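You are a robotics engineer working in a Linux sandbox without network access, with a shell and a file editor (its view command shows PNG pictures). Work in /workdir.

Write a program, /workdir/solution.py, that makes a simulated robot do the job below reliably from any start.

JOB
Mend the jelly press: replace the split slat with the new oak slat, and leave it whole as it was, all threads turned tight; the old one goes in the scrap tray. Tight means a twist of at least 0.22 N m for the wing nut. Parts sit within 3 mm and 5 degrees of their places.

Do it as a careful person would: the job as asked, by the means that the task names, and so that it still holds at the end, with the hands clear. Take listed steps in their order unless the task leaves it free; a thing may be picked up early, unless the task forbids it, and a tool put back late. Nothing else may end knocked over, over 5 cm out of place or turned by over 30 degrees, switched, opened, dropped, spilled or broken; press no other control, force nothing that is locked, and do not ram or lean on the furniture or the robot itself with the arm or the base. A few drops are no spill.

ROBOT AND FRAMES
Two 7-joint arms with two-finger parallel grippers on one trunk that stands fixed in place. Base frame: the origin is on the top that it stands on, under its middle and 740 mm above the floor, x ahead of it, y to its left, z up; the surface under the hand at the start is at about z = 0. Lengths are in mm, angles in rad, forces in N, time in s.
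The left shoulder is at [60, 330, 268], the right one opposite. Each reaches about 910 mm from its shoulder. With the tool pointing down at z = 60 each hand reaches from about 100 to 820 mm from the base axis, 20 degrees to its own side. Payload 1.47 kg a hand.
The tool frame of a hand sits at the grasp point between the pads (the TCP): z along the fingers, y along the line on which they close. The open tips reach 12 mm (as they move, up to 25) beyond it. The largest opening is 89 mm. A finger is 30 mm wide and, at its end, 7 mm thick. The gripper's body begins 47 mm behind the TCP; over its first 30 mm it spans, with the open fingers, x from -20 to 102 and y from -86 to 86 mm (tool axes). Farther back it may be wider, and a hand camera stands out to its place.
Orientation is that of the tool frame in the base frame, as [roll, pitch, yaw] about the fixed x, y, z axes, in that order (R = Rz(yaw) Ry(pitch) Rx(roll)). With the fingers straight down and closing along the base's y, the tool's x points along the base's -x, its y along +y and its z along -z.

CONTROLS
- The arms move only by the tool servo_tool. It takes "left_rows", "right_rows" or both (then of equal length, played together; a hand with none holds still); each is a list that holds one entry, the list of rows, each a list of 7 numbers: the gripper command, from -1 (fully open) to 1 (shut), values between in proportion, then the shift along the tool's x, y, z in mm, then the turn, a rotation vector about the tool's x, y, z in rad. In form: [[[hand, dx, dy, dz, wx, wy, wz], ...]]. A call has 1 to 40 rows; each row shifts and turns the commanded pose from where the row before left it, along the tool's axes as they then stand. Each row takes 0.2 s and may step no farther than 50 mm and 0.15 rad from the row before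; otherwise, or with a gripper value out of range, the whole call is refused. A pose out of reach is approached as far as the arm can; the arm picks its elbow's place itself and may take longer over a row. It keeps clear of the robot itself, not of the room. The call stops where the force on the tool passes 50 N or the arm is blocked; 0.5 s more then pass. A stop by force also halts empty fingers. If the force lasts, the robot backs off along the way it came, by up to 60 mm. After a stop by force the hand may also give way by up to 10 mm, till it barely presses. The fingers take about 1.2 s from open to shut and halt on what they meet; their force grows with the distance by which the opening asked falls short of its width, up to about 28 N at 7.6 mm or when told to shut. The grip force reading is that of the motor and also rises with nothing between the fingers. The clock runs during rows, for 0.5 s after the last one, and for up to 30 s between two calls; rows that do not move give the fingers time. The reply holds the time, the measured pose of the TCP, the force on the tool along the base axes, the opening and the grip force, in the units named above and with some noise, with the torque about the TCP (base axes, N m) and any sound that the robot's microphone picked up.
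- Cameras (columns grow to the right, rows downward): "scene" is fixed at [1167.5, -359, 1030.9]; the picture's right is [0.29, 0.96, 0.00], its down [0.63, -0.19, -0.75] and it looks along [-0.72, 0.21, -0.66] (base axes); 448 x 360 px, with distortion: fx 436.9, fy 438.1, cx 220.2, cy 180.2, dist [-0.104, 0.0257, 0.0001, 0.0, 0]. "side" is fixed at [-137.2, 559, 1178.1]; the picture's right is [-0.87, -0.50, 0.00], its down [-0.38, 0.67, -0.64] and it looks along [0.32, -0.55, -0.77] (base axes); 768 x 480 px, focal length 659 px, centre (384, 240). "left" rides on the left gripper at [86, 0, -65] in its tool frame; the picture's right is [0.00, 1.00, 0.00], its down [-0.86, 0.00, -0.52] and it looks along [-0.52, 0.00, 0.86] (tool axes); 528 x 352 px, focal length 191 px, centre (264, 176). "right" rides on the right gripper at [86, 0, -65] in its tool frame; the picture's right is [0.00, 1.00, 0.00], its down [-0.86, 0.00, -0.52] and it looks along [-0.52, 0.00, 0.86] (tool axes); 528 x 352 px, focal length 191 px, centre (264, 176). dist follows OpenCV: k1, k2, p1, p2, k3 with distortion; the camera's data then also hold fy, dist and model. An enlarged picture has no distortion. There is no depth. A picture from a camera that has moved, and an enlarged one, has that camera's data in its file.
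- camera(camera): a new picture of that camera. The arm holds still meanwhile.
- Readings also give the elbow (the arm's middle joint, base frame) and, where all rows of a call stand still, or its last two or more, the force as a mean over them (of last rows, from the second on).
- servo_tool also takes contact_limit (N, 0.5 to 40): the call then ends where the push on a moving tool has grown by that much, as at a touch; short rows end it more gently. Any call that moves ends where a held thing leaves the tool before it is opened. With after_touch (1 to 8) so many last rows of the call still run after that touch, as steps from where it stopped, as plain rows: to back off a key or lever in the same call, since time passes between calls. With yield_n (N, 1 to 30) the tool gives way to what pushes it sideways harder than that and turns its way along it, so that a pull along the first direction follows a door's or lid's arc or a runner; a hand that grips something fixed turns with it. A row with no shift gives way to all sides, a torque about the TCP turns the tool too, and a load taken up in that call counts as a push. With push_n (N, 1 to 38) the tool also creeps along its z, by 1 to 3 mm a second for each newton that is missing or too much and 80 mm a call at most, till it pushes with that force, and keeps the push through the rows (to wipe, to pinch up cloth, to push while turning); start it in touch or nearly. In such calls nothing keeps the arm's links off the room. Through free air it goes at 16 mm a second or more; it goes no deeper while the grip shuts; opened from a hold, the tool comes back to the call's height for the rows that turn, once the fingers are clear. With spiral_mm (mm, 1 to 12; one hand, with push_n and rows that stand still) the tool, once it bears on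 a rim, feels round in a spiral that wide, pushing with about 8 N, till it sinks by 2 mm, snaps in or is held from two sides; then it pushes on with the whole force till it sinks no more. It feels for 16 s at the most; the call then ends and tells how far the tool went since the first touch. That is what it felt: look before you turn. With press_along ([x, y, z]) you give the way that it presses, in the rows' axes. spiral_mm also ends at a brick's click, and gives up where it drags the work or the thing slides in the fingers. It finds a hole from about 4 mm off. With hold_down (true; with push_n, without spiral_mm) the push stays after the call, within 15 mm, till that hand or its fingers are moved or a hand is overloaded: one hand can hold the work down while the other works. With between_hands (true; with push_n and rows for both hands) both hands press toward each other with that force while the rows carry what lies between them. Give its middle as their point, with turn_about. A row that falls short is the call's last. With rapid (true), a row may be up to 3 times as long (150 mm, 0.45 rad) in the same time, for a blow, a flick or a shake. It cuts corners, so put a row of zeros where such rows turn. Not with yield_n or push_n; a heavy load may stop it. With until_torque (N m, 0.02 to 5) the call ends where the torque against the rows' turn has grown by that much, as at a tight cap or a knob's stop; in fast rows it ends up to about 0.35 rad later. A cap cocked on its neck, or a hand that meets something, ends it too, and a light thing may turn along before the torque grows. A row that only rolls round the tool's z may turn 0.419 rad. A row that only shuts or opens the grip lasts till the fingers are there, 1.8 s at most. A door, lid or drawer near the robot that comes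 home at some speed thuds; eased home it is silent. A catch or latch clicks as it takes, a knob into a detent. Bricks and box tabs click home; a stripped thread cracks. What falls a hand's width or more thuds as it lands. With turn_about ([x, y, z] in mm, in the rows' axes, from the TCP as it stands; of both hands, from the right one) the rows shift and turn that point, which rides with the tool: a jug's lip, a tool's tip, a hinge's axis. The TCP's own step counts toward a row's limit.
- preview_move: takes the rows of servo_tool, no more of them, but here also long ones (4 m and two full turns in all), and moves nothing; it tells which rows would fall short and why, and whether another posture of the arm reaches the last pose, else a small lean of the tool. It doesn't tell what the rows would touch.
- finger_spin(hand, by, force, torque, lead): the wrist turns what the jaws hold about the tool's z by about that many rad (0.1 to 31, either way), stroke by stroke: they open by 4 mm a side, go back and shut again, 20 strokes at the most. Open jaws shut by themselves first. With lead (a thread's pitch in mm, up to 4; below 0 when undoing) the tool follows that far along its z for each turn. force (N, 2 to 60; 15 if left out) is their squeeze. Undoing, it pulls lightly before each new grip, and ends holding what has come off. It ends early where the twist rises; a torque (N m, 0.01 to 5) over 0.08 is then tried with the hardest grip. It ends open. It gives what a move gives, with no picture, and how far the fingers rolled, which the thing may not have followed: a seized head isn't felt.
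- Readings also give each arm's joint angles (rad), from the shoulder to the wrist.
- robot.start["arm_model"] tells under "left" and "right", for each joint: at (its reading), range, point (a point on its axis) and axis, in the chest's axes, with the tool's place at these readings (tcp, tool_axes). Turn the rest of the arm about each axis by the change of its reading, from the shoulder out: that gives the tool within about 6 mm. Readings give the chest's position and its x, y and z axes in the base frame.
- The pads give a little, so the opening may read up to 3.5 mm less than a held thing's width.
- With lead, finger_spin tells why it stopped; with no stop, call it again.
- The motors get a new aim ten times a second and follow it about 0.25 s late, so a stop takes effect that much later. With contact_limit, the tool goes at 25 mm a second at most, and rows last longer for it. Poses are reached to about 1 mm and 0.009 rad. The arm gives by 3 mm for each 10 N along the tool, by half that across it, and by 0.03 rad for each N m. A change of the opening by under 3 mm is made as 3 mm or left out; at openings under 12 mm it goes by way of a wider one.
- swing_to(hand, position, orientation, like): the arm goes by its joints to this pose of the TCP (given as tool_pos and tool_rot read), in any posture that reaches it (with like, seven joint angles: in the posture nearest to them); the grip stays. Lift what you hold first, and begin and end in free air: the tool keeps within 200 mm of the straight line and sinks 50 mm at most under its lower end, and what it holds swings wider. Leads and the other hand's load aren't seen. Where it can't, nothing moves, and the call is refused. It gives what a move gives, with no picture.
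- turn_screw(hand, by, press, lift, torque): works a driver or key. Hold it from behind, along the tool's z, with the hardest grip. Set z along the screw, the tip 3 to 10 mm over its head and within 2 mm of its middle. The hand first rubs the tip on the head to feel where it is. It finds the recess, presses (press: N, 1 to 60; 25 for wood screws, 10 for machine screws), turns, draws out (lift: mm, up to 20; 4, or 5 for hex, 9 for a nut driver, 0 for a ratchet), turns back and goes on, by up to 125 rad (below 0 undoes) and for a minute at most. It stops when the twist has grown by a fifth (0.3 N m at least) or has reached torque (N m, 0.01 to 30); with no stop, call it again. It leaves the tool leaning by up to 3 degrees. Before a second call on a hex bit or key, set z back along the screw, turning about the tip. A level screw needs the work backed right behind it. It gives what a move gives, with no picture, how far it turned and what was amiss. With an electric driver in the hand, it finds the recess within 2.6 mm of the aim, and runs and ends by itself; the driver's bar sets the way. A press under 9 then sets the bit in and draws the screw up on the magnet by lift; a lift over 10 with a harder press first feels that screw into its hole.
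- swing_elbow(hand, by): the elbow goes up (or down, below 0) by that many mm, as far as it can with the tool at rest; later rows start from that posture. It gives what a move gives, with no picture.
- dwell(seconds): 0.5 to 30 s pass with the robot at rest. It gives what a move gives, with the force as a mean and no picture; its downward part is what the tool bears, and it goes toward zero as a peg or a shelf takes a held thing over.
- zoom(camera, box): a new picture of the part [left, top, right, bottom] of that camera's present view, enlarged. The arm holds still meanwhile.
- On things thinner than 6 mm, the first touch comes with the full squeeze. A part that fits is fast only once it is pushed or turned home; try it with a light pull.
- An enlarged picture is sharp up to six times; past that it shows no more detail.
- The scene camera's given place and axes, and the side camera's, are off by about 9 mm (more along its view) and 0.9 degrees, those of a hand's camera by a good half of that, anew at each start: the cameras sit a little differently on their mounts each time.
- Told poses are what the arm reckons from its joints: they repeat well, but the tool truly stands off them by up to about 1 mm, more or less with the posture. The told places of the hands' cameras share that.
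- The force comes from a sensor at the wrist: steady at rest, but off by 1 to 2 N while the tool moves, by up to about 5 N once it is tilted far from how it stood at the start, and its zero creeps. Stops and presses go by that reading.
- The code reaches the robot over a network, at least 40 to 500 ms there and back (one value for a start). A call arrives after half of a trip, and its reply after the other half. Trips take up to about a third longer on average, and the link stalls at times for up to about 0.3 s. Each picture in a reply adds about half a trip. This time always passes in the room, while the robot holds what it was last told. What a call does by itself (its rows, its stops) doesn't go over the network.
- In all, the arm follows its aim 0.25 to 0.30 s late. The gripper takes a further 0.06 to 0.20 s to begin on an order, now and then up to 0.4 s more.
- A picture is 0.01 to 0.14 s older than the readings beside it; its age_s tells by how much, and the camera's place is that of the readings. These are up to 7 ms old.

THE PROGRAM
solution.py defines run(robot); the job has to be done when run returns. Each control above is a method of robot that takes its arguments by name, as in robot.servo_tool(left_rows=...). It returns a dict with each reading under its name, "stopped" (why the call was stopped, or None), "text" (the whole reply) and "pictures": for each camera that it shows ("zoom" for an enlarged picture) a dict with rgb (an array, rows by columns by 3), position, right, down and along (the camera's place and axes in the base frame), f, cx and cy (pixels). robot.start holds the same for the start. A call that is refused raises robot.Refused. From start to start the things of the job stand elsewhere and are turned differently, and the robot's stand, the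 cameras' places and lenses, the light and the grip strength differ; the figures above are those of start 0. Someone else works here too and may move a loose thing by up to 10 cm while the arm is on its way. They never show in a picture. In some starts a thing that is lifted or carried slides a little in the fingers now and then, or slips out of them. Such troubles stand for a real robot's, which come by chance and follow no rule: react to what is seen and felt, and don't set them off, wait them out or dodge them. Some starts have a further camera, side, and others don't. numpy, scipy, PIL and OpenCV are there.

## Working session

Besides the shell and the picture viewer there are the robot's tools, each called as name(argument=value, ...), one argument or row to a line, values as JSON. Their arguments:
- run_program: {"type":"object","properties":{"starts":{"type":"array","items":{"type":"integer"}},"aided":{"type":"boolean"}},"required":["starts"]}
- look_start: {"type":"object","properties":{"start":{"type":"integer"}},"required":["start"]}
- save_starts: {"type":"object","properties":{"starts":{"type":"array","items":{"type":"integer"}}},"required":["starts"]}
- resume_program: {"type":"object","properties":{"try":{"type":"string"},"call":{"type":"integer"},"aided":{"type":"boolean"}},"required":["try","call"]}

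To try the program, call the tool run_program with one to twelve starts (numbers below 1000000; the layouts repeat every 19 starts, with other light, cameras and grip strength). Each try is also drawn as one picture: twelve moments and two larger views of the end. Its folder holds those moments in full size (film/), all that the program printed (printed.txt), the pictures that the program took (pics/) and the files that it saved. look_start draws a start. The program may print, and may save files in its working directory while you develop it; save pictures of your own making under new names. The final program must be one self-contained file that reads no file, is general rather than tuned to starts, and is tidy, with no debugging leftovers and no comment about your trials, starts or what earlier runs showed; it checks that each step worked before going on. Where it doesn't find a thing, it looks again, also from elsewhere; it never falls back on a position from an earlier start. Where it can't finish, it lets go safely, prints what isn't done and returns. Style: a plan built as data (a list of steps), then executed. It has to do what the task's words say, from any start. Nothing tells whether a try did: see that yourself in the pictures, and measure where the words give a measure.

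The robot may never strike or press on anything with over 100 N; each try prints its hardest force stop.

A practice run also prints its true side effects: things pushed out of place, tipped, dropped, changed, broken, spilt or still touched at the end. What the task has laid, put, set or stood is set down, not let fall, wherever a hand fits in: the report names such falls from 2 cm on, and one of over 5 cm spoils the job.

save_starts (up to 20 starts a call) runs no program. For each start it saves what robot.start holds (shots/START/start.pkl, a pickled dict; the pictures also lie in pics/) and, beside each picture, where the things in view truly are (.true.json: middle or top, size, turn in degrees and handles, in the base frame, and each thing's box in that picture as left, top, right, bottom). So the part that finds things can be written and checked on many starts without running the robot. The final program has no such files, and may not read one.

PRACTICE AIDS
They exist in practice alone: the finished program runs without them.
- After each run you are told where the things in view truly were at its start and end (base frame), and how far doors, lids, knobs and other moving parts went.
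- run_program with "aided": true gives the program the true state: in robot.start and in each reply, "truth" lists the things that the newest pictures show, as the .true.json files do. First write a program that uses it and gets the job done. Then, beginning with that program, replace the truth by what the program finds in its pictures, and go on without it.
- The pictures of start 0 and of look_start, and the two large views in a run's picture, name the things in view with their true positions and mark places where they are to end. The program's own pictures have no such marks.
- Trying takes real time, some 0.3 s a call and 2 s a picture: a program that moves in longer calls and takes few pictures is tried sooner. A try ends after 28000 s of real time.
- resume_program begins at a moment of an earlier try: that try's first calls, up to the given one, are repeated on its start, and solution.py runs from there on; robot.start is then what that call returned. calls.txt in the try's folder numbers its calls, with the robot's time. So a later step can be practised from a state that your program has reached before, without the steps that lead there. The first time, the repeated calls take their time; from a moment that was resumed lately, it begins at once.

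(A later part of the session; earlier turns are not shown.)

View /workdir/pics/s0_right.png

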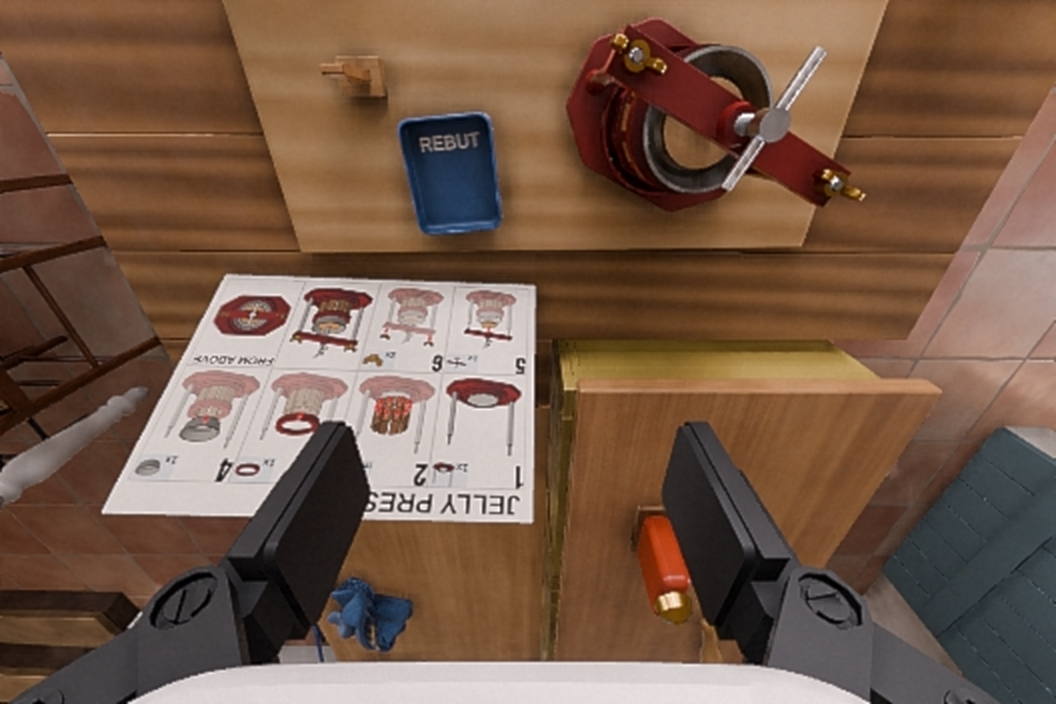

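View /workdir/pics/s0_side.png

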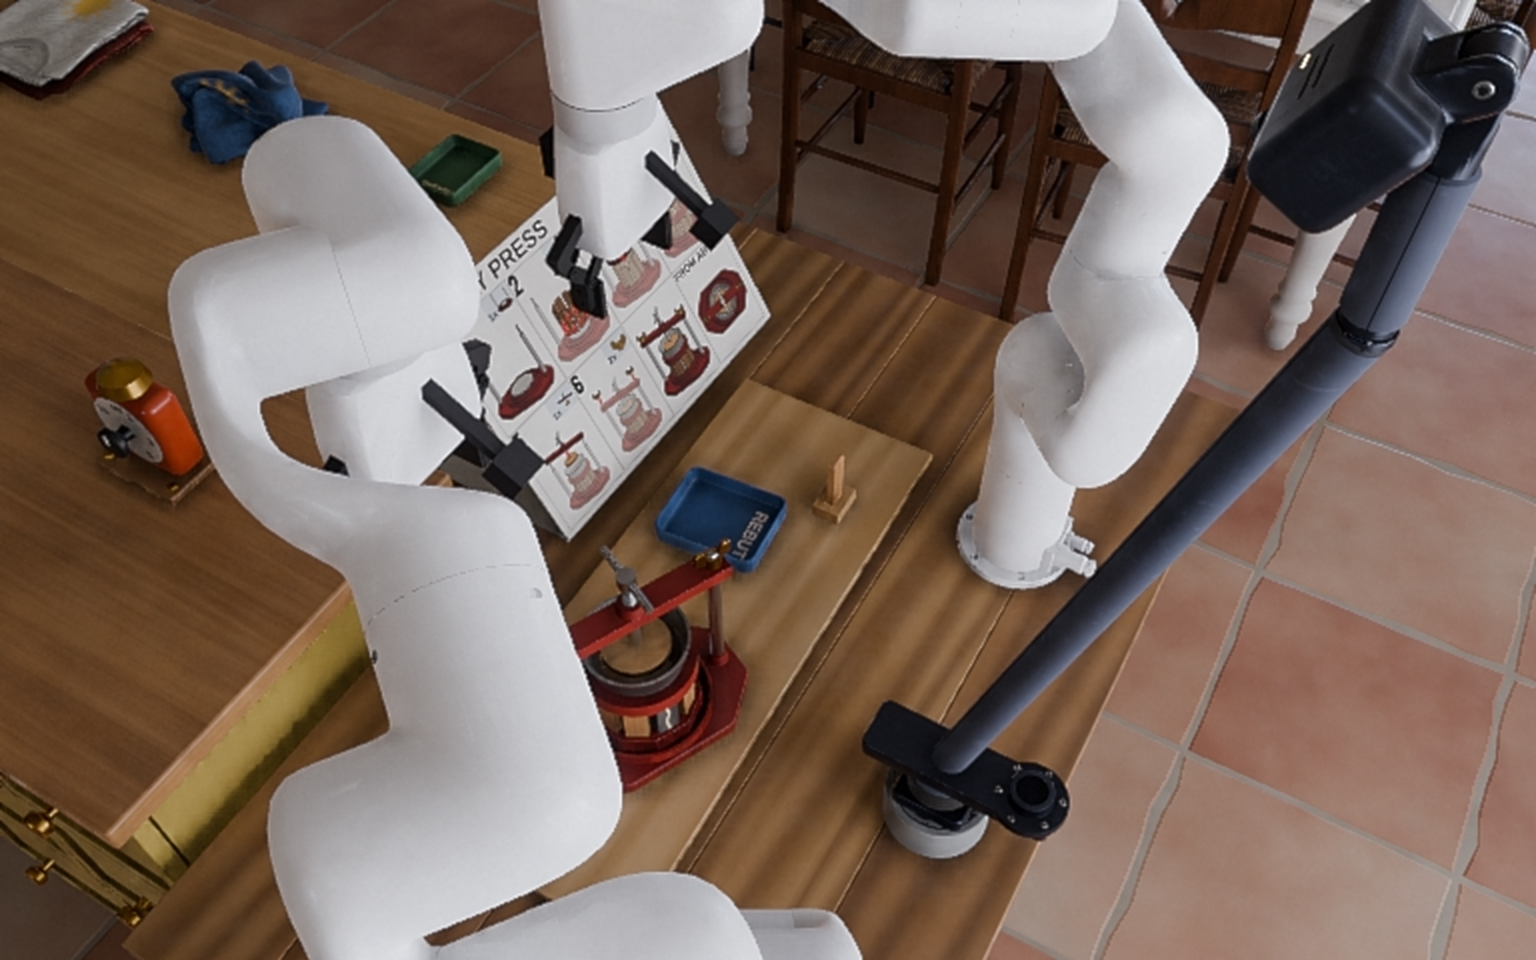

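```bash
cd /workdir; python3 -c "
from PIL import Image
for c,w,h,nx in [('right',528,352,4),('side',768,480,3),('scene',448,360,4)]:
  for part,rng in enumerate([range(0,12),range(12,19)] if c!='side' else [range(0,9),range(9,18)]):
    L=list(rng); ny=(len(L)+nx-1)//nx
    M=Image.new('RGB',(w*nx,h*ny))
    for i,s in enumerate(L):
      M.paste(Image.open(f'shots/{s}/pics/000_{c}.png').resize((w,h)),((i%nx)*w,(i//nx)*h))
    M.save(f'pics/m_{c}{part}.png')
"
```

```text
(no output)
```

View /workdir/pics/m_right0.png

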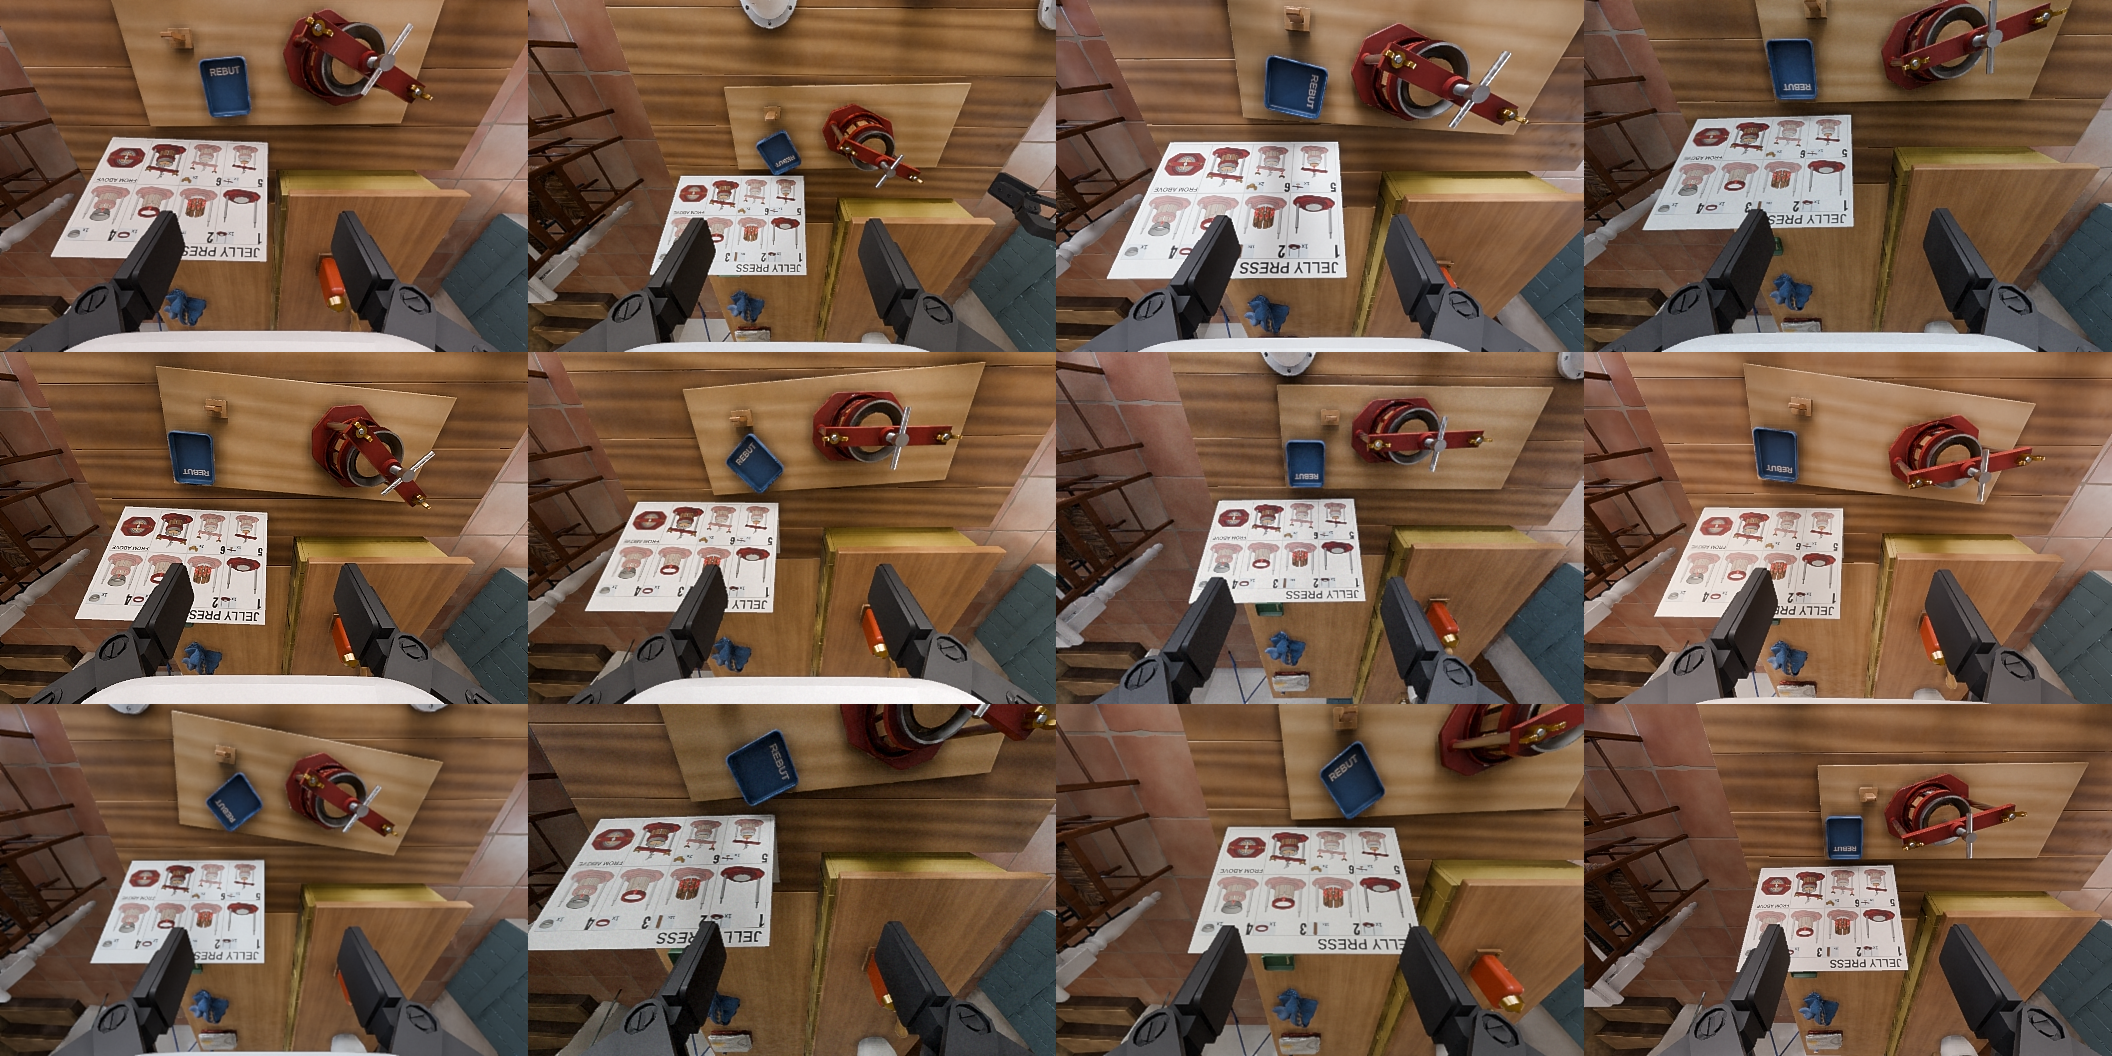

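View /workdir/pics/m_side0.png

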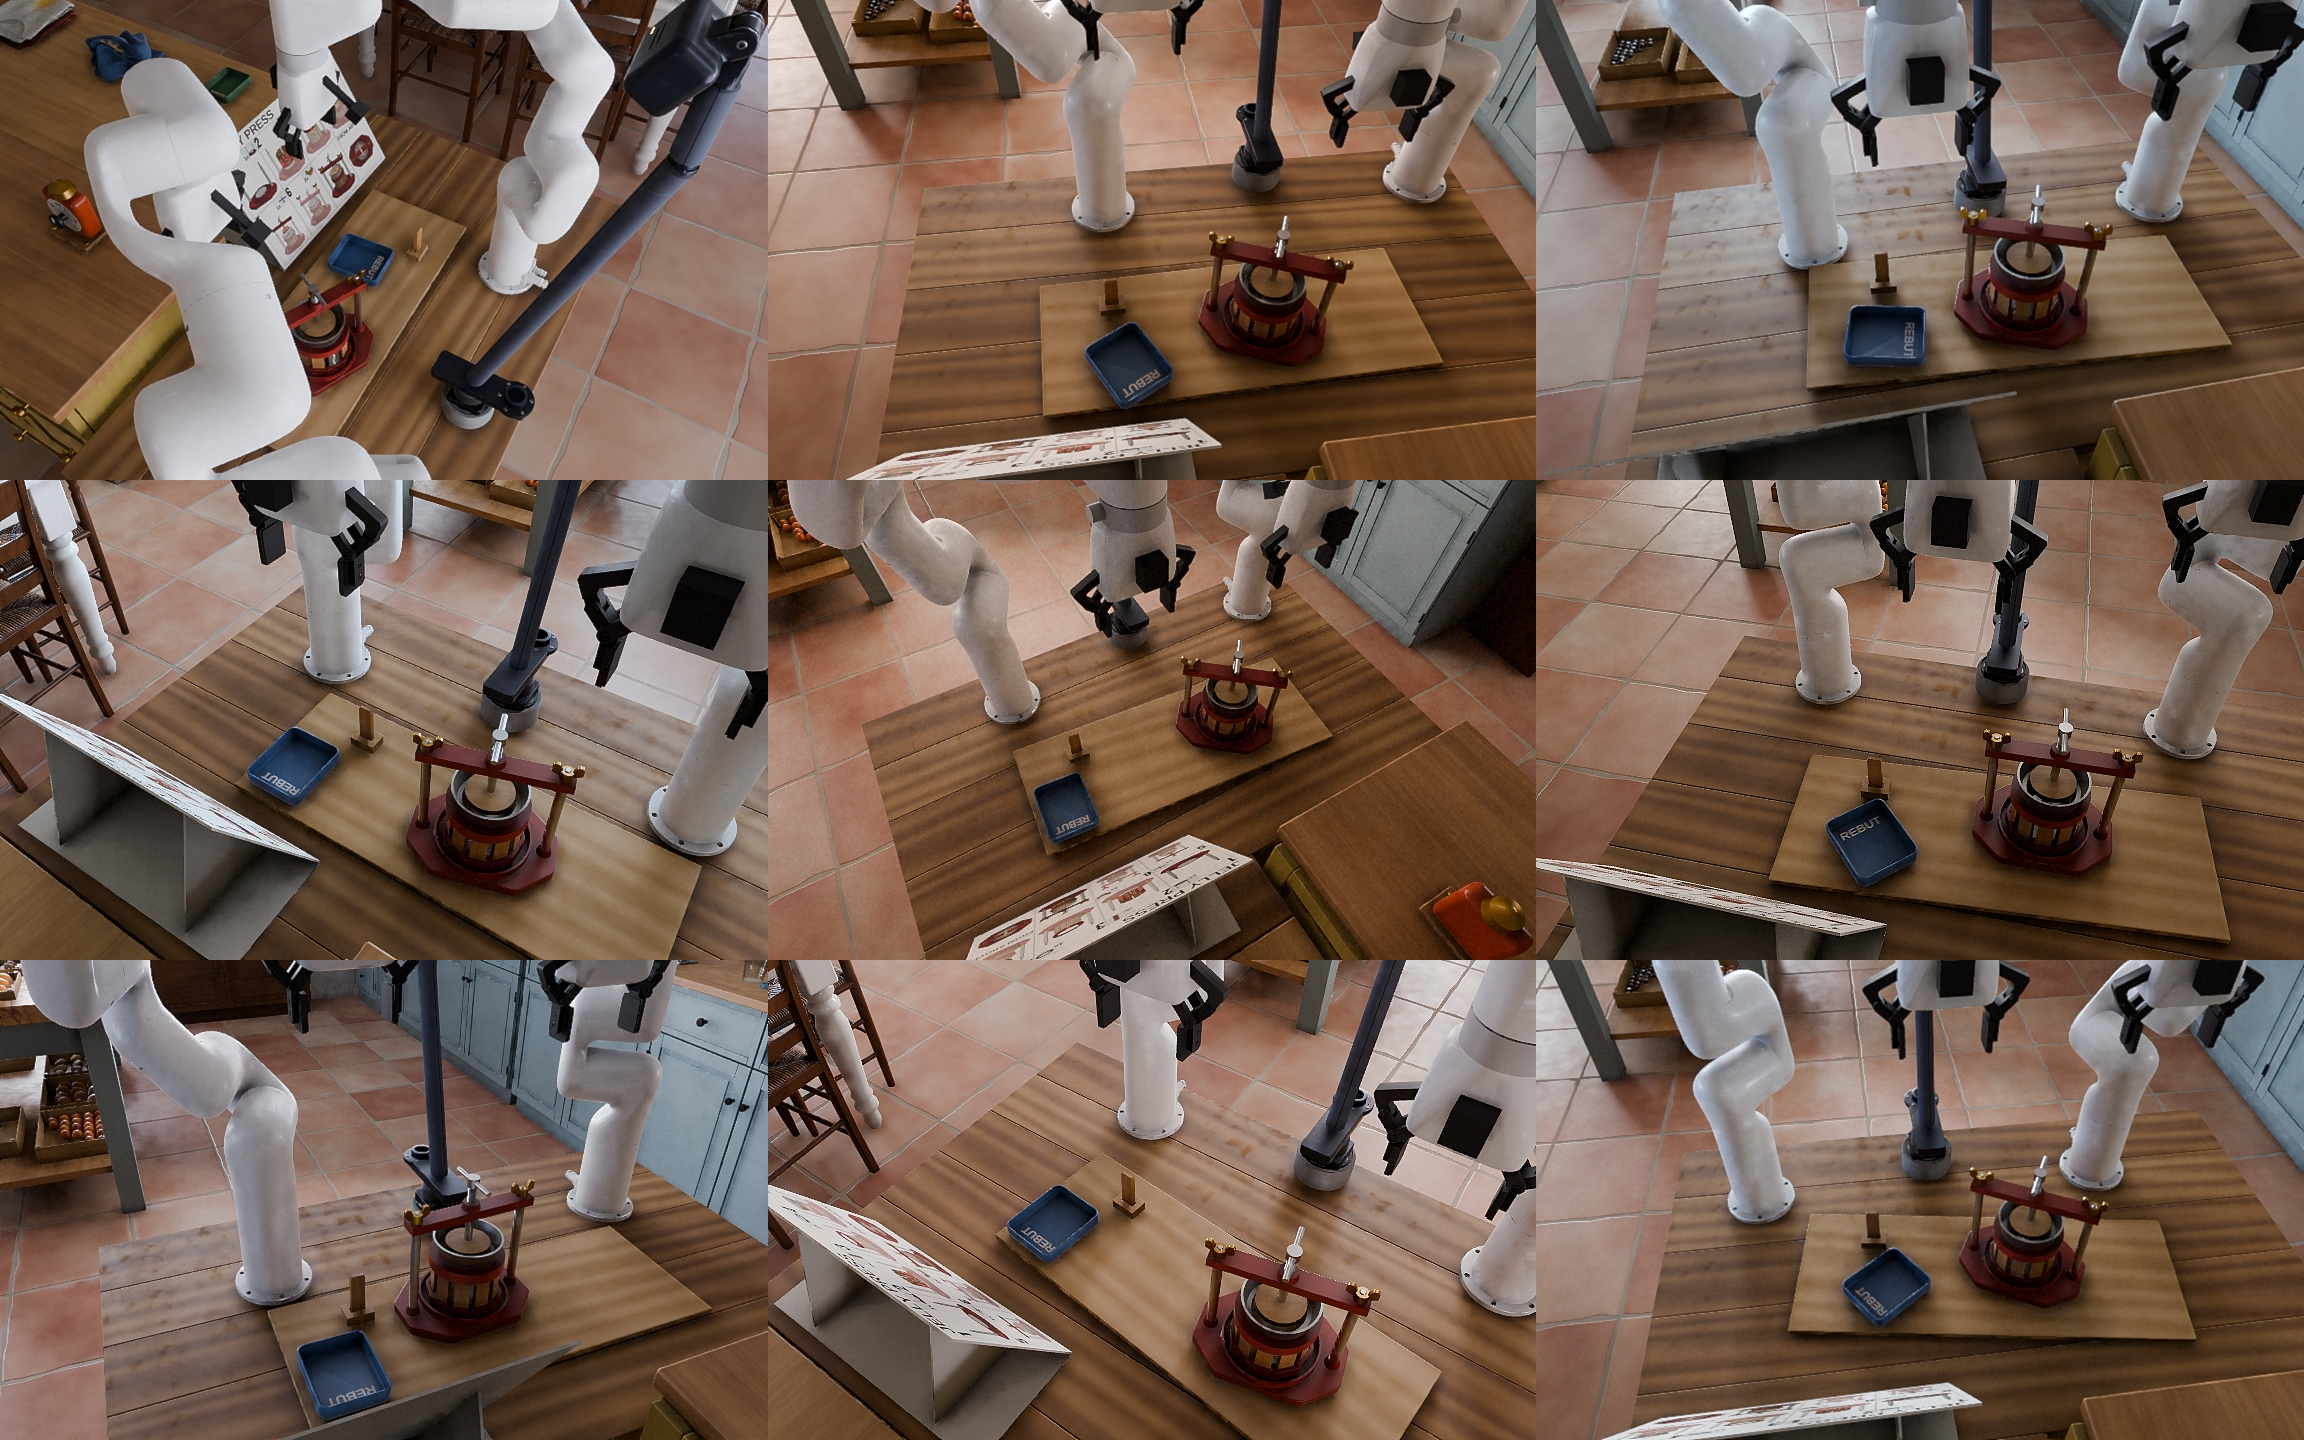

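```bash
mkdir -p /workdir/dev; cd /workdir; cat > dev/base.py <<'E'
import numpy as np, cv2, pickle
from scipy.spatial.transform import Rotation as Rot

def Rz(a):
    c,s=np.cos(a),np.sin(a); return np.array([[c,-s,0],[s,c,0],[0,0,1.]])
def Ry(a):
    c,s=np.cos(a),np.sin(a); return np.array([[c,0,s],[0,1,0],[-s,0,c]])
DOWN=np.diag([-1.,1,-1])
def down(yaw,pitch=0.): return Rz(yaw)@Ry(-pitch)@DOWN
CAM=np.array([86.,0,-65])
class Bot:
    def __init__(s,robot):
        s.r=robot; s.last=robot.start; s.g={'left':-1.,'right':-1.}; s.n=0
    def call(s,name,**k):
        r=getattr(s.r,name)(**k)
        if 'left_tool_pos' in r: s.last=r
        return r
    def pose(s,h):
        return np.array(s.last[h+'_tool_pos'],float),Rot.from_euler('xyz',s.last[h+'_tool_rot']).as_matrix()
    def rows(s,h,p,R,step=40,turn=.13,g=None,frm=None):
        p0,R0=frm or s.pose(h)
        if R is None: R=R0
        w=Rot.from_matrix(R0.T@R).as_rotvec(); d=np.array(p,float)-p0
        n=int(max(1,np.ceil(np.linalg.norm(d)/step),np.ceil(np.linalg.norm(w)/turn)))
        g=s.g[h] if g is None else g
        return [[g,*((R0@Rot.from_rotvec(w*i/n).as_matrix()).T@d/n).tolist(),*(w/n).tolist()] for i in range(n)]
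    def move(s,h,p,R=None,step=40,turn=.13,g=None,**k):
        if g is not None: s.g[h]=g
        rows=s.rows(h,p,R,step,turn)
        for i in range(0,len(rows),40):
            r=s.call('servo_tool',**{h+'_rows':[rows[i:i+40]]},**k)
            if r['stopped']: print('STOP',r['stopped']); break
        q,Q=s.pose(h)
        print(h,'move',np.round(p,1),'->',q,'F',r[h+'_wrist_force'],'w',r[h+'_grip_width'],'J',r[h+'_joint angles'])
        return r
    def grip(s,h,w):
        s.g[h]=float(np.clip(1-2*w/89.,-1,1))
        r=s.call('servo_tool',**{h+'_rows':[[[s.g[h],0,0,0,0,0,0]]]})
        print(h,'grip',w,'->',r[h+'_grip_width'],r[h+'_grip_force'],'F',r[h+'_wrist_force'],r['stopped'])
        return r
    def campose(s,h):
        p,R=s.pose(h)
        al=np.array([-.52,0,.8542]);dn=np.array([-.8542,0,-.52])
        return dict(position=p+R@CAM,right=R[:,1],down=R@dn,along=R@al,f=191.3,cx=264.,cy=176.)
    def zoom_at(s,h,P,half):
        c=s.campose(h); d=np.array(P)-c['position']; z=d@c['along']
        u=c['cx']+c['f']*(d@c['right'])/z; v=c['cy']+c['f']*(d@c['down'])/z; hw=max(half*c['f']/z,20)
        box=[max(0,u-hw*1.5),max(0,v-hw),min(528,u+hw*1.5),min(352,v+hw)]
        r=s.call('zoom',camera=h,box=[int(round(b)) for b in box])
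        print('zoom',np.round(box),{k:(v if k!='rgb' else v.shape) for k,v in r['pictures']['zoom'].items()})
        return r['pictures']['zoom']
E
cat > dev/ex1.py <<'E'
def run(robot):
    b=Bot(robot)
    print(robot.start['truth'])
    r=b.call('zoom',camera='right',box=[50,130,280,270]); print(r['text']); print(r.keys())
    C=np.array([295.,53,0]); yaw=np.radians(-115+90)
    r=b.move('left',[300,400,450],down(0)); print(r['text'],r['pictures'].keys())
    b.move('right',[480,-230,330],down(0,0.3))
    b.zoom_at('right',[680,-290,110],150)
    b.move('right',[400,-100,400],down(0))
    u=Rz(yaw)@[1,0,0]
    b.move('right',C+u*0+[0,0,330],down(yaw))
    b.zoom_at('right',C+[0,0,180],110)
    b.move('right',C+u*86+[0,0,330],down(yaw))
    b.zoom_at('right',C+[0,0,180],90)
    # side views
    b.move('right',[330,-200,350],down(0))
    b.move('right',[300,-200,300],down(np.radians(90),0.4))
    b.move('right',[300,-130,200],down(np.radians(90),0.4))
    b.zoom_at('right',C+[0,0,120],130)
    b.zoom_at('right',C+[-38,-79,200],25)
    b.zoom_at('right',C+[0,-40,80],60)
E
cat dev/base.py dev/ex1.py > solution.py
```

```text
(no output)
```

run_program(
  starts=[0],
  aided=true,
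)

```text
start 0: the program ran to its end; ended at 22 s after 15 calls; force stops 0; side effects: none; picture: runs/002_start0/film.png
truly, at the start (base frame, mm): jelly press base middle [295.0, 53.0, 109.0], turned -115.0 degrees; oak slat middle [253.0, -267.0, 52.0], turned -89.0 degrees; oak slat middle [249.0, 44.0, 68.0], turned -79.0 degrees; oak slat middle [289.0, 7.0, 68.0], turned -7.0 degrees; oak slat middle [317.0, 12.0, 68.0], turned 29.0 degrees; oak slat middle [336.0, 33.0, 68.0], turned 65.0 degrees; oak slat middle [340.0, 61.0, 68.0], turned 101.0 degrees; oak slat middle [326.0, 86.0, 68.0], turned 137.0 degrees; oak slat middle [301.0, 98.0, 68.0], turned 173.0 degrees; oak slat middle [273.0, 93.0, 68.0], turned -151.0 degrees; cage hoop middle [295.0, 53.0, 104.0], turned -115.0 degrees; filling collar middle [295.0, 53.0, 123.0], turned -115.0 degrees; press yoke middle [295.0, 53.0, 183.0], turned -115.0 degrees; wing nut middle [332.0, 131.0, 202.0], turned -115.0 degrees; wing nut middle [257.0, -26.0, 202.0], turned -115.0 degrees; split slat middle [253.0, 72.0, 68.0], turned -115.0 degrees
truly, at the end (base frame, mm): jelly press base middle [295.0, 53.0, 109.0], turned -115.0 degrees; oak slat middle [253.0, -267.0, 52.0], turned -89.0 degrees; oak slat middle [249.0, 44.0, 68.0], turned -79.0 degrees; oak slat middle [263.0, 19.0, 68.0], turned -43.0 degrees; oak slat middle [289.0, 7.0, 68.0], turned -7.0 degrees; oak slat middle [317.0, 12.0, 68.0], turned 29.0 degrees; oak slat middle [336.0, 33.0, 68.0], turned 65.0 degrees; oak slat middle [340.0, 61.0, 68.0], turned 101.0 degrees; oak slat middle [326.0, 86.0, 68.0], turned 137.0 degrees; oak slat middle [301.0, 98.0, 68.0], turned 173.0 degrees; oak slat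 middle [273.0, 93.0, 68.0], turned -151.0 degrees; cage hoop middle [295.0, 53.0, 104.0], turned -115.0 degrees; filling collar middle [295.0, 53.0, 123.0], turned -115.0 degrees; press yoke middle [295.0, 53.0, 183.0], turned -115.0 degrees; wing nut middle [332.0, 131.0, 202.0], turned -115.0 degrees; wing nut middle [257.0, -26.0, 202.0], turned -115.0 degrees
054, -2.707]
zoom [126. 108. 343. 253.] {'position': array([ 379.1, -229.9,  368.6]), 'right': array([-0.0046,  1.    , -0.0026]), 'down': array([0.6675, 0.005 , 0.7446]), 'along': array([ 0.7446,  0.0017, -0.6675]), 'f': 464.5, 'cx': 335.6, 'cy': 165.1, 'age_s': 0.048, 'rgb': (352, 528, 3)}
right move [ 400 -100  400] -> [400.5 -99.3 399.4] F [0.0, 0.0, -0.3] w 88.9 J [0.784, -0.206, -0.159, 1.765, -0.037, 1.576, -2.51]
right move [295.  53. 330.] -> [295.8  52.8 330.4] F [0.1, 0.1, 0.0] w 88.9 J [0.892, -0.106, 0.119, 1.864, 0.012, 1.377, -1.696]
zoom [125.  51. 402. 235.] {'position': array([218. ,  89.4, 396.2]), 'right': array([0.4214, 0.9069, 0.0052]), 'down': array([ 0.774 , -0.3627,  0.519 ]), 'along': array([ 0.4725, -0.2147, -0.8548]), 'f': 364.7, 'cx': 265.0, 'cy': 238.9, 'age_s': 0.038, 'rgb': (352, 528, 3)}
right move [372.9  16.7 330. ] -> [371.7  17.2 329.9] F [-0.4, -0.2, -0.1] w 88.9 J [0.805, -0.038, 0.031, 1.791, 0.005, 1.396, -1.873]
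zoom [125.   0. 405. 155.] {'position': array([294.5,  53.8, 396.4]), 'right': array([ 0.4193,  0.9078, -0.0053]), 'down': array([ 0.7806, -0.3576,  0.5127]), 'along': array([ 0.4635, -0.2192, -0.8586]), 'f': 360.8, 'cx': 262.1, 'cy': 331.9, 'age_s': 0.027, 'rgb': (352, 528, 3)}
right move [ 330 -200  350] -> [ 329.2 -200.   349.4] F [0.0, 0.0, 0.3] w 88.9 J [0.771, -0.628, -0.22, 2.236, -0.131, 1.52, -2.539]
right move [ 300 -200  300] -> [ 300.7 -200.7  300. ] F [0.1, 0.0, 0.2] w 88.9 J [2.267, -1.988, -0.527, 2.452, -0.965, 2.124, -3.063]
right move [ 300 -130  200] -> [ 299.3 -182.1  277.2] F [0.1, -0.1, 0.3] w 88.9 J [2.251, -2.018, -0.609, 2.512, -1.023, 2.08, -3.06]
zoom [168. 137. 363. 266.] {'position': array([ 299.6, -286. ,  305. ]), 'right': array([-1.0e+00,  5.0e-04,  4.7e-03]), 'down': array([0.0041, 0.5913, 0.8065]), 'along': array([-0.0023,  0.8065, -0.5913]), 'f': 518.1, 'cx': 259.9, 'cy': 107.0, 'age_s': 0.047, 'rgb': (352, 528, 3)}
zoom [263. 205. 323. 245.] {'position': array([ 299.6, -285.9,  305. ]), 'right': array([-1.0e+00,  4.0e-04,  4.8e-03]), 'down': array([0.0041, 0.5912, 0.8065]), 'along': array([-0.0025,  0.8065, -0.5912]), 'f': 1683.7, 'cx': 8.8, 'cy': -255.2, 'age_s': 0.019, 'rgb': (352, 528, 3)}
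zoom [220. 143. 312. 204.] {'position': array([ 299.6, -285.9,  305. ]), 'right': array([-1.0e+00,  4.0e-04,  4.8e-03]), 'down': array([0.0041, 0.5913, 0.8064]), 'along': array([-0.0024,  0.8065, -0.5913]), 'f': 1098.0, 'cx': 252.5, 'cy': 190.3, 'age_s': 0.034, 'rgb': (352, 528, 3)}
```

```bash
cd /workdir; ls runs/002_start0 runs/002_start0/pics; cat runs/002_start0/calls.txt; cut -c1-400 runs/002_start0/printed.txt | head -60
```

```text
runs/002_start0:
calls.txt
film
film.png
pics
printed.txt
solution.py

runs/002_start0/pics:
000_left.json
000_left.png
000_right.json
000_right.png
000_scene.json
000_scene.png
000_side.json
000_side.png
001_zoom.json
001_zoom.png
004_zoom.json
004_zoom.png
008_zoom.json
008_zoom.png
011_zoom.json
011_zoom.png
016_zoom.json
016_zoom.png
017_zoom.json
017_zoom.png
018_zoom.json
018_zoom.png
1 0.2 s zoom
2 2.4 s servo_tool
3 4.3 s servo_tool
4 4.6 s zoom
5 6.7 s servo_tool
6 9.3 s servo_tool
7 9.6 s zoom
8 11.9 s servo_tool
9 12.3 s zoom
10 14.6 s servo_tool
11 18.9 s servo_tool
12 20.1 s servo_tool
13 20.5 s zoom
14 20.9 s zoom
15 21.4 s zoom
[{'name': 'jelly press base', 'centre': [295.0, 53.0, 109.0], 'size': [210.0, 144.0, 193.0], 'yaw': -115.0, 'tilt': 0, 'foot_top_z': [12.0, 205.0]}, {'name': 'oak slat', 'centre': [253.0, -267.0, 52.0], 'size': [22.0, 8.0, 80.0], 'yaw': -89.0, 'tilt': 0, 'foot_top_z': [12.0, 92.0]}, {'name': 'oak slat', 'centre': [249.0, 44.0, 68.0], 'size': [22.0, 8.0, 80.0], 'yaw': -79.0, 'tilt': 0, 'foot_top_z'
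2.30 times; it has an f, cx and cy of its own
dict_keys(['stopped', 'text', '2.30 times; it has an f, cx and cy of its own', 'truth', 'pictures'])
left move [300 400 450] -> [299.6 400.3 450.5] F [0.1, -0.1, -0.4] w 88.9 J [0.888, -0.887, -0.501, 1.923, -0.421, 2.002, -2.775]
clock: 2.4
left_tool_pos: [299.6, 400.3, 450.5]
left_tool_rot: [-3.14, 0.002, 3.14]
left_wrist_force: [0.1, -0.1, -0.4]
left_ft_torque: [0.03, 0.04, 0.02]
left_grip_width: 88.9
left_grip_force: 0.1
left_joint angles: [0.888, -0.887, -0.501, 1.923, -0.421, 2.002, -2.775]
left_elbow: [-46.0, 499.9, 489.1]
right_tool_pos: [378.9, -97.9, 438.3]
right_tool_rot: [3.14, 0.002, -3.142]
right_wrist_force: [-0.3, 0.1, -0.1]
right_ft_torque: [-0.01, -0.04, 0.0]
right_grip_width: 88.9
right_grip_force: 0.1
right_joint angles: [0.803, -0.222, -0.143, 1.665, -0.031, 1.693, -2.484]
right_elbow: [55.9, -345.1, 565.1]
left joints allow a turn about the tool's z of: [1.222, -6.283]
chest position: [0.1, 0.1, 268.0]
chest axes: [[1.0, 0.0001, 0.0], [-0.0001, 1.0, 0.0], [0.0, 0.0, 1.0]] dict_keys([])
right move [ 480 -230  330] -> [ 480.  -229.9  330.5] F [0.2, -0.3, -0.3] w 88.9 J [0.66, -0.407, -0.326, 2.21, -0.26, 1.054, -2.707]
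zoom [126. 108. 343. 253.] {'position': array([ 379.1, -229.9,  368.6]), 'right': array([-0.0046,  1.    , -0.0026]), 'down': array([0.6675, 0.005 , 0.7446]), 'along': array([ 0.7446,  0.0017, -0.6675]), 'f': 464.5, 'cx': 335.6, 'cy': 165.1, 'age_s': 0.048, 'rgb': (352, 528, 3)}
right move [ 400 -100  400] -> [400.5 -99.3 399.4] F [0.0, 0.0, -0.3] w 88.9 J [0.784, -0.206, -0.159, 1.765, -0.037, 1.576, -2.51]
right move [295.  53. 330.] -> [295.8  52.8 330.4] F [0.1, 0.1, 0.0] w 88.9 J [0.892, -0.106, 0.119, 1.864, 0.012, 1.377, -1.696]
zoom [125.  51. 402. 235.] {'position': array([218. ,  89.4, 396.2]), 'right': array([0.4214, 0.9069, 0.0052]), 'down': array([ 0.774 , -0.3627,  0.519 ]), 'along': array([ 0.4725, -0.2147, -0.8548]), 'f': 364.7, 'cx': 265.0, 'cy': 238.9, 'age_s': 0.038, 'rgb': (352, 528, 3)}
right move [372.9  16.7 330. ] -> [371.7  17.2 329.9] F [-0.4, -0.2, -0.1] w 88.9 J [0.805, -0.038, 0.031, 1.791, 0.005, 1.396, -1.873]
zoom [125.   0. 405. 155.] {'position': array([294.5,  53.8, 396.4]), 'right': array([ 0.4193,  0.9078, -0.0053]), 'down': array([ 0.7806, -0.3576,  0.5127]), 'along': array([ 0.4635, -0.2192, -0.8586]), 'f': 360.8, 'cx': 262.1, 'cy': 331.9, 'age_s': 0.027, 'rgb': (352, 528, 3)}
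right move [ 330 -200  350] -> [ 329.2 -200.   349.4] F [0.0, 0.0, 0.3] w 88.9 J [0.771, -0.628, -0.22, 2.236, -0.131, 1.52, -2.539]
right move [ 300 -200  300] -> [ 300.7 -200.7  300. ] F [0.1, 0.0, 0.2] w 88.9 J [2.267, -1.988, -0.527, 2.452, -0.965, 2.124, -3.063]
right move [ 300 -130  200] -> [ 299.3 -182.1  277.2] F [0.1, -0.1, 0.3] w 88.9 J [2.251, -2.018, -0.609, 2.512, -1.023, 2.08, -3.06]
zoom [168. 137. 363. 266.] {'position': array([ 299.6, -286. ,  305. ]), 'right': array([-1.0e+00,  5.0e-04,  4.7e-03]), 'down': array([0.0041, 0.5913, 0.8065]), 'along': array([-0.0023,  0.8065, -0.5913]), 'f': 518.1, 'cx': 259.9, 'cy': 107.0, 'age_s': 0.047, 'rgb': (352, 528, 3)}
zoom [263. 205. 323. 245.] {'position': array([ 299.6, -285.9,  305. ]), 'right': array([-1.0e+00,  4.0e-04,  4.8e-03]), 'down': array([0.0041, 0.5912, 0.8065]), 'along': array([-0.0025,  0.8065, -0.5912]), 'f': 1683.7, 'cx': 8.8, 'cy': -255.2, 'age_s': 0.019, 'rgb': (352, 528, 3)}
zoom [220. 143. 312. 204.] {'position': array([ 299.6, -285.9,  305. ]), 'right': array([-1.0e+00,  4.0e-04,  4.8e-03]), 'down': array([0.0041, 0.5913, 0.8064]), 'along': array([-0.0024,  0.8065, -0.5913]), 'f': 1098.0, 'cx': 252.5, 'cy': 190.3, 'age_s': 0.034, 'rgb': (352, 528, 3)}
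```

```bash
cd /workdir; cat > dev/mont.py <<'E'
import sys,glob
from PIL import Image, ImageDraw
def mont(files,out,nx=3,scale=1.0,rot=False):
    ims=[Image.open(f).convert('RGB') for f in files]
    w=int(max(i.width for i in ims)*scale);h=int(max(i.height for i in ims)*scale)
    nx=min(nx,len(ims)); ny=(len(ims)+nx-1)//nx
    M=Image.new('RGB',(w*nx,h*ny))
    for i,(im,f) in enumerate(zip(ims,files)):
        im=im.resize((int(im.width*scale),int(im.height*scale)),Image.LANCZOS)
        if rot: im=im.rotate(180)
        ImageDraw.Draw(im).text((3,3),f.split('/')[-1],fill=(255,255,0))
        M.paste(im,((i%nx)*w,(i//nx)*h))
    M.save(out)
if __name__=='__main__':
    out,nx,scale,rot=sys.argv[1:5]
    mont(sys.argv[5:],out,int(nx),float(scale),rot=='1')
E
python3 dev/mont.py pics/a.png 2 1.6 1 runs/002_start0/pics/0{04,08,11,16,17,18}_zoom.png
```

```text
(no output)
```

View /workdir/pics/a.png

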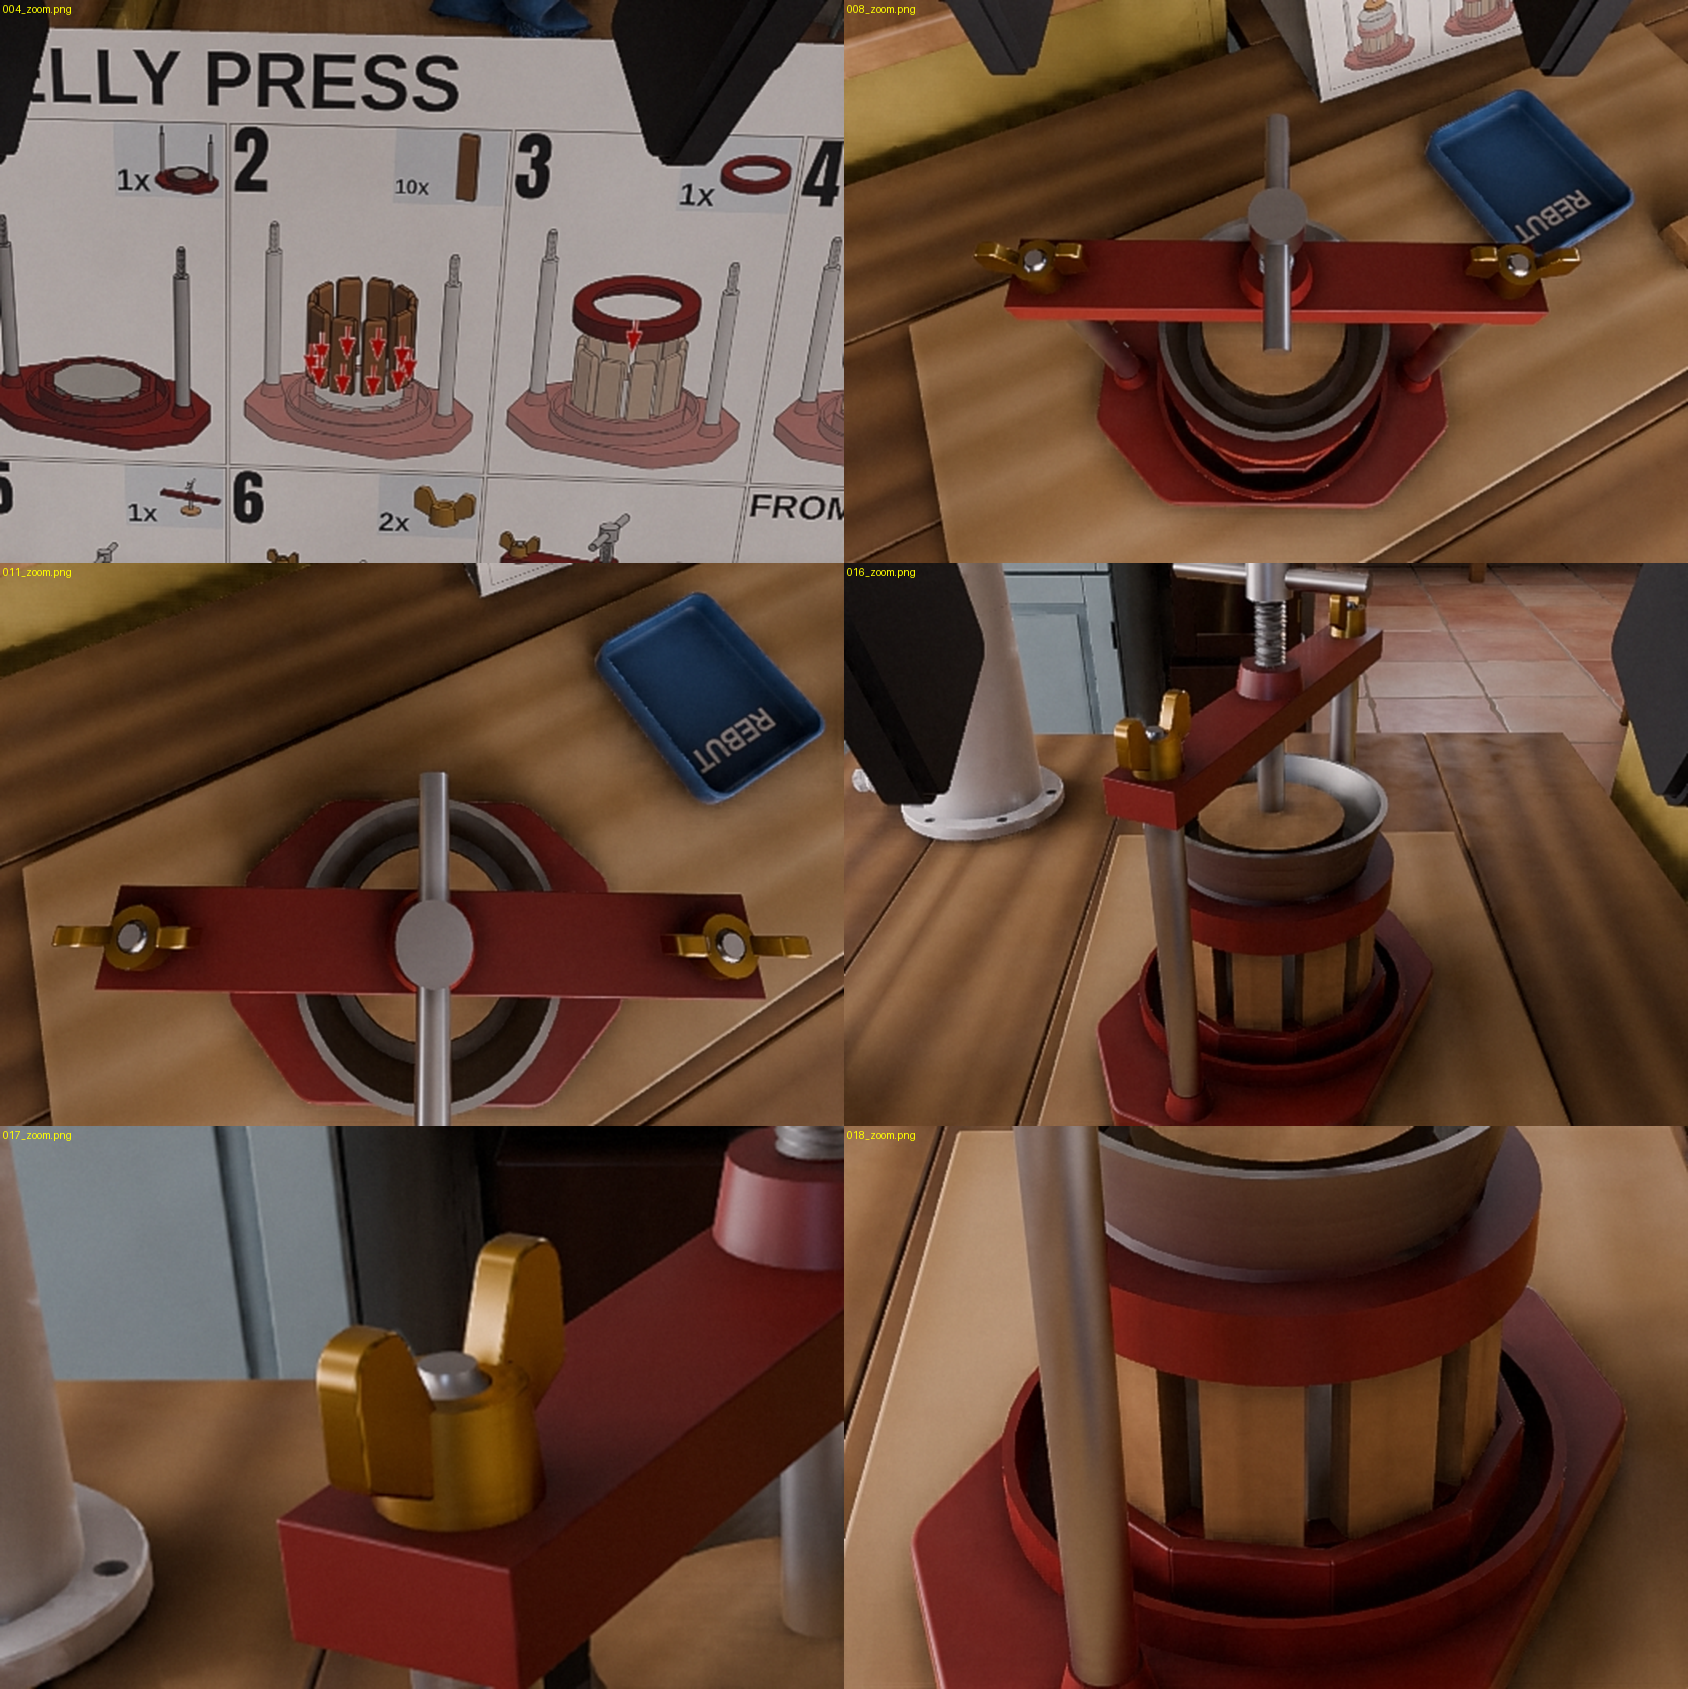

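```bash
cd /workdir; cat > dev/ex2.py <<'E'
def szoom(b,P,half,cam='scene'):
    c=b.r.start['pictures'][cam]; d=np.array(P)-c['position']; z=d@c['along']
    u=c['cx']+c['f']*(d@c['right'])/z; v=c['cy']+c['f']*(d@c['down'])/z; hw=half*c['f']/z
    H,W=c['rgb'].shape[:2]
    b.call('zoom',camera=cam,box=[int(max(0,u-hw*W/H)),int(max(0,v-hw)),int(min(W,u+hw*W/H)),int(min(H,v+hw))])
def run(robot):
    b=Bot(robot)
    # right camera looks horizontally at the left hand
    b.move('left',[420,250,350],down(0))
    b.move('right',[400,-150,400],down(0))
    b.move('right',[420,-120,420],down(0.3,0.))
    for w in (89,):
      for yaw in (-20,70,160):
        b.move('left',[420,150,330],down(np.radians(yaw)))
        szoom(b,[420,150,400],140)
        b.grip('left',8)
        szoom(b,[420,150,400],140)
        b.grip('left',89)
    # fingers toward the scene camera
    b.move('left',[420,150,330],down(np.radians(70)))
    b.move('left',[420,150,330],down(np.radians(-10)))
    b.move('left',[600,100,420],down(np.radians(-20),1.0))
    b.move('left',[600,100,480],down(np.radians(-30),2.0))
    p,R=b.pose('left')
    szoom(b,p,140)
    b.grip('left',8)
    szoom(b,p,140)
    for w in (0,8,18,30,50,70,89):
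        b.grip('right',w)
        b.call('camera',camera='right')
E
cat dev/base.py dev/ex2.py > solution.py
```

```text
(no output)
```

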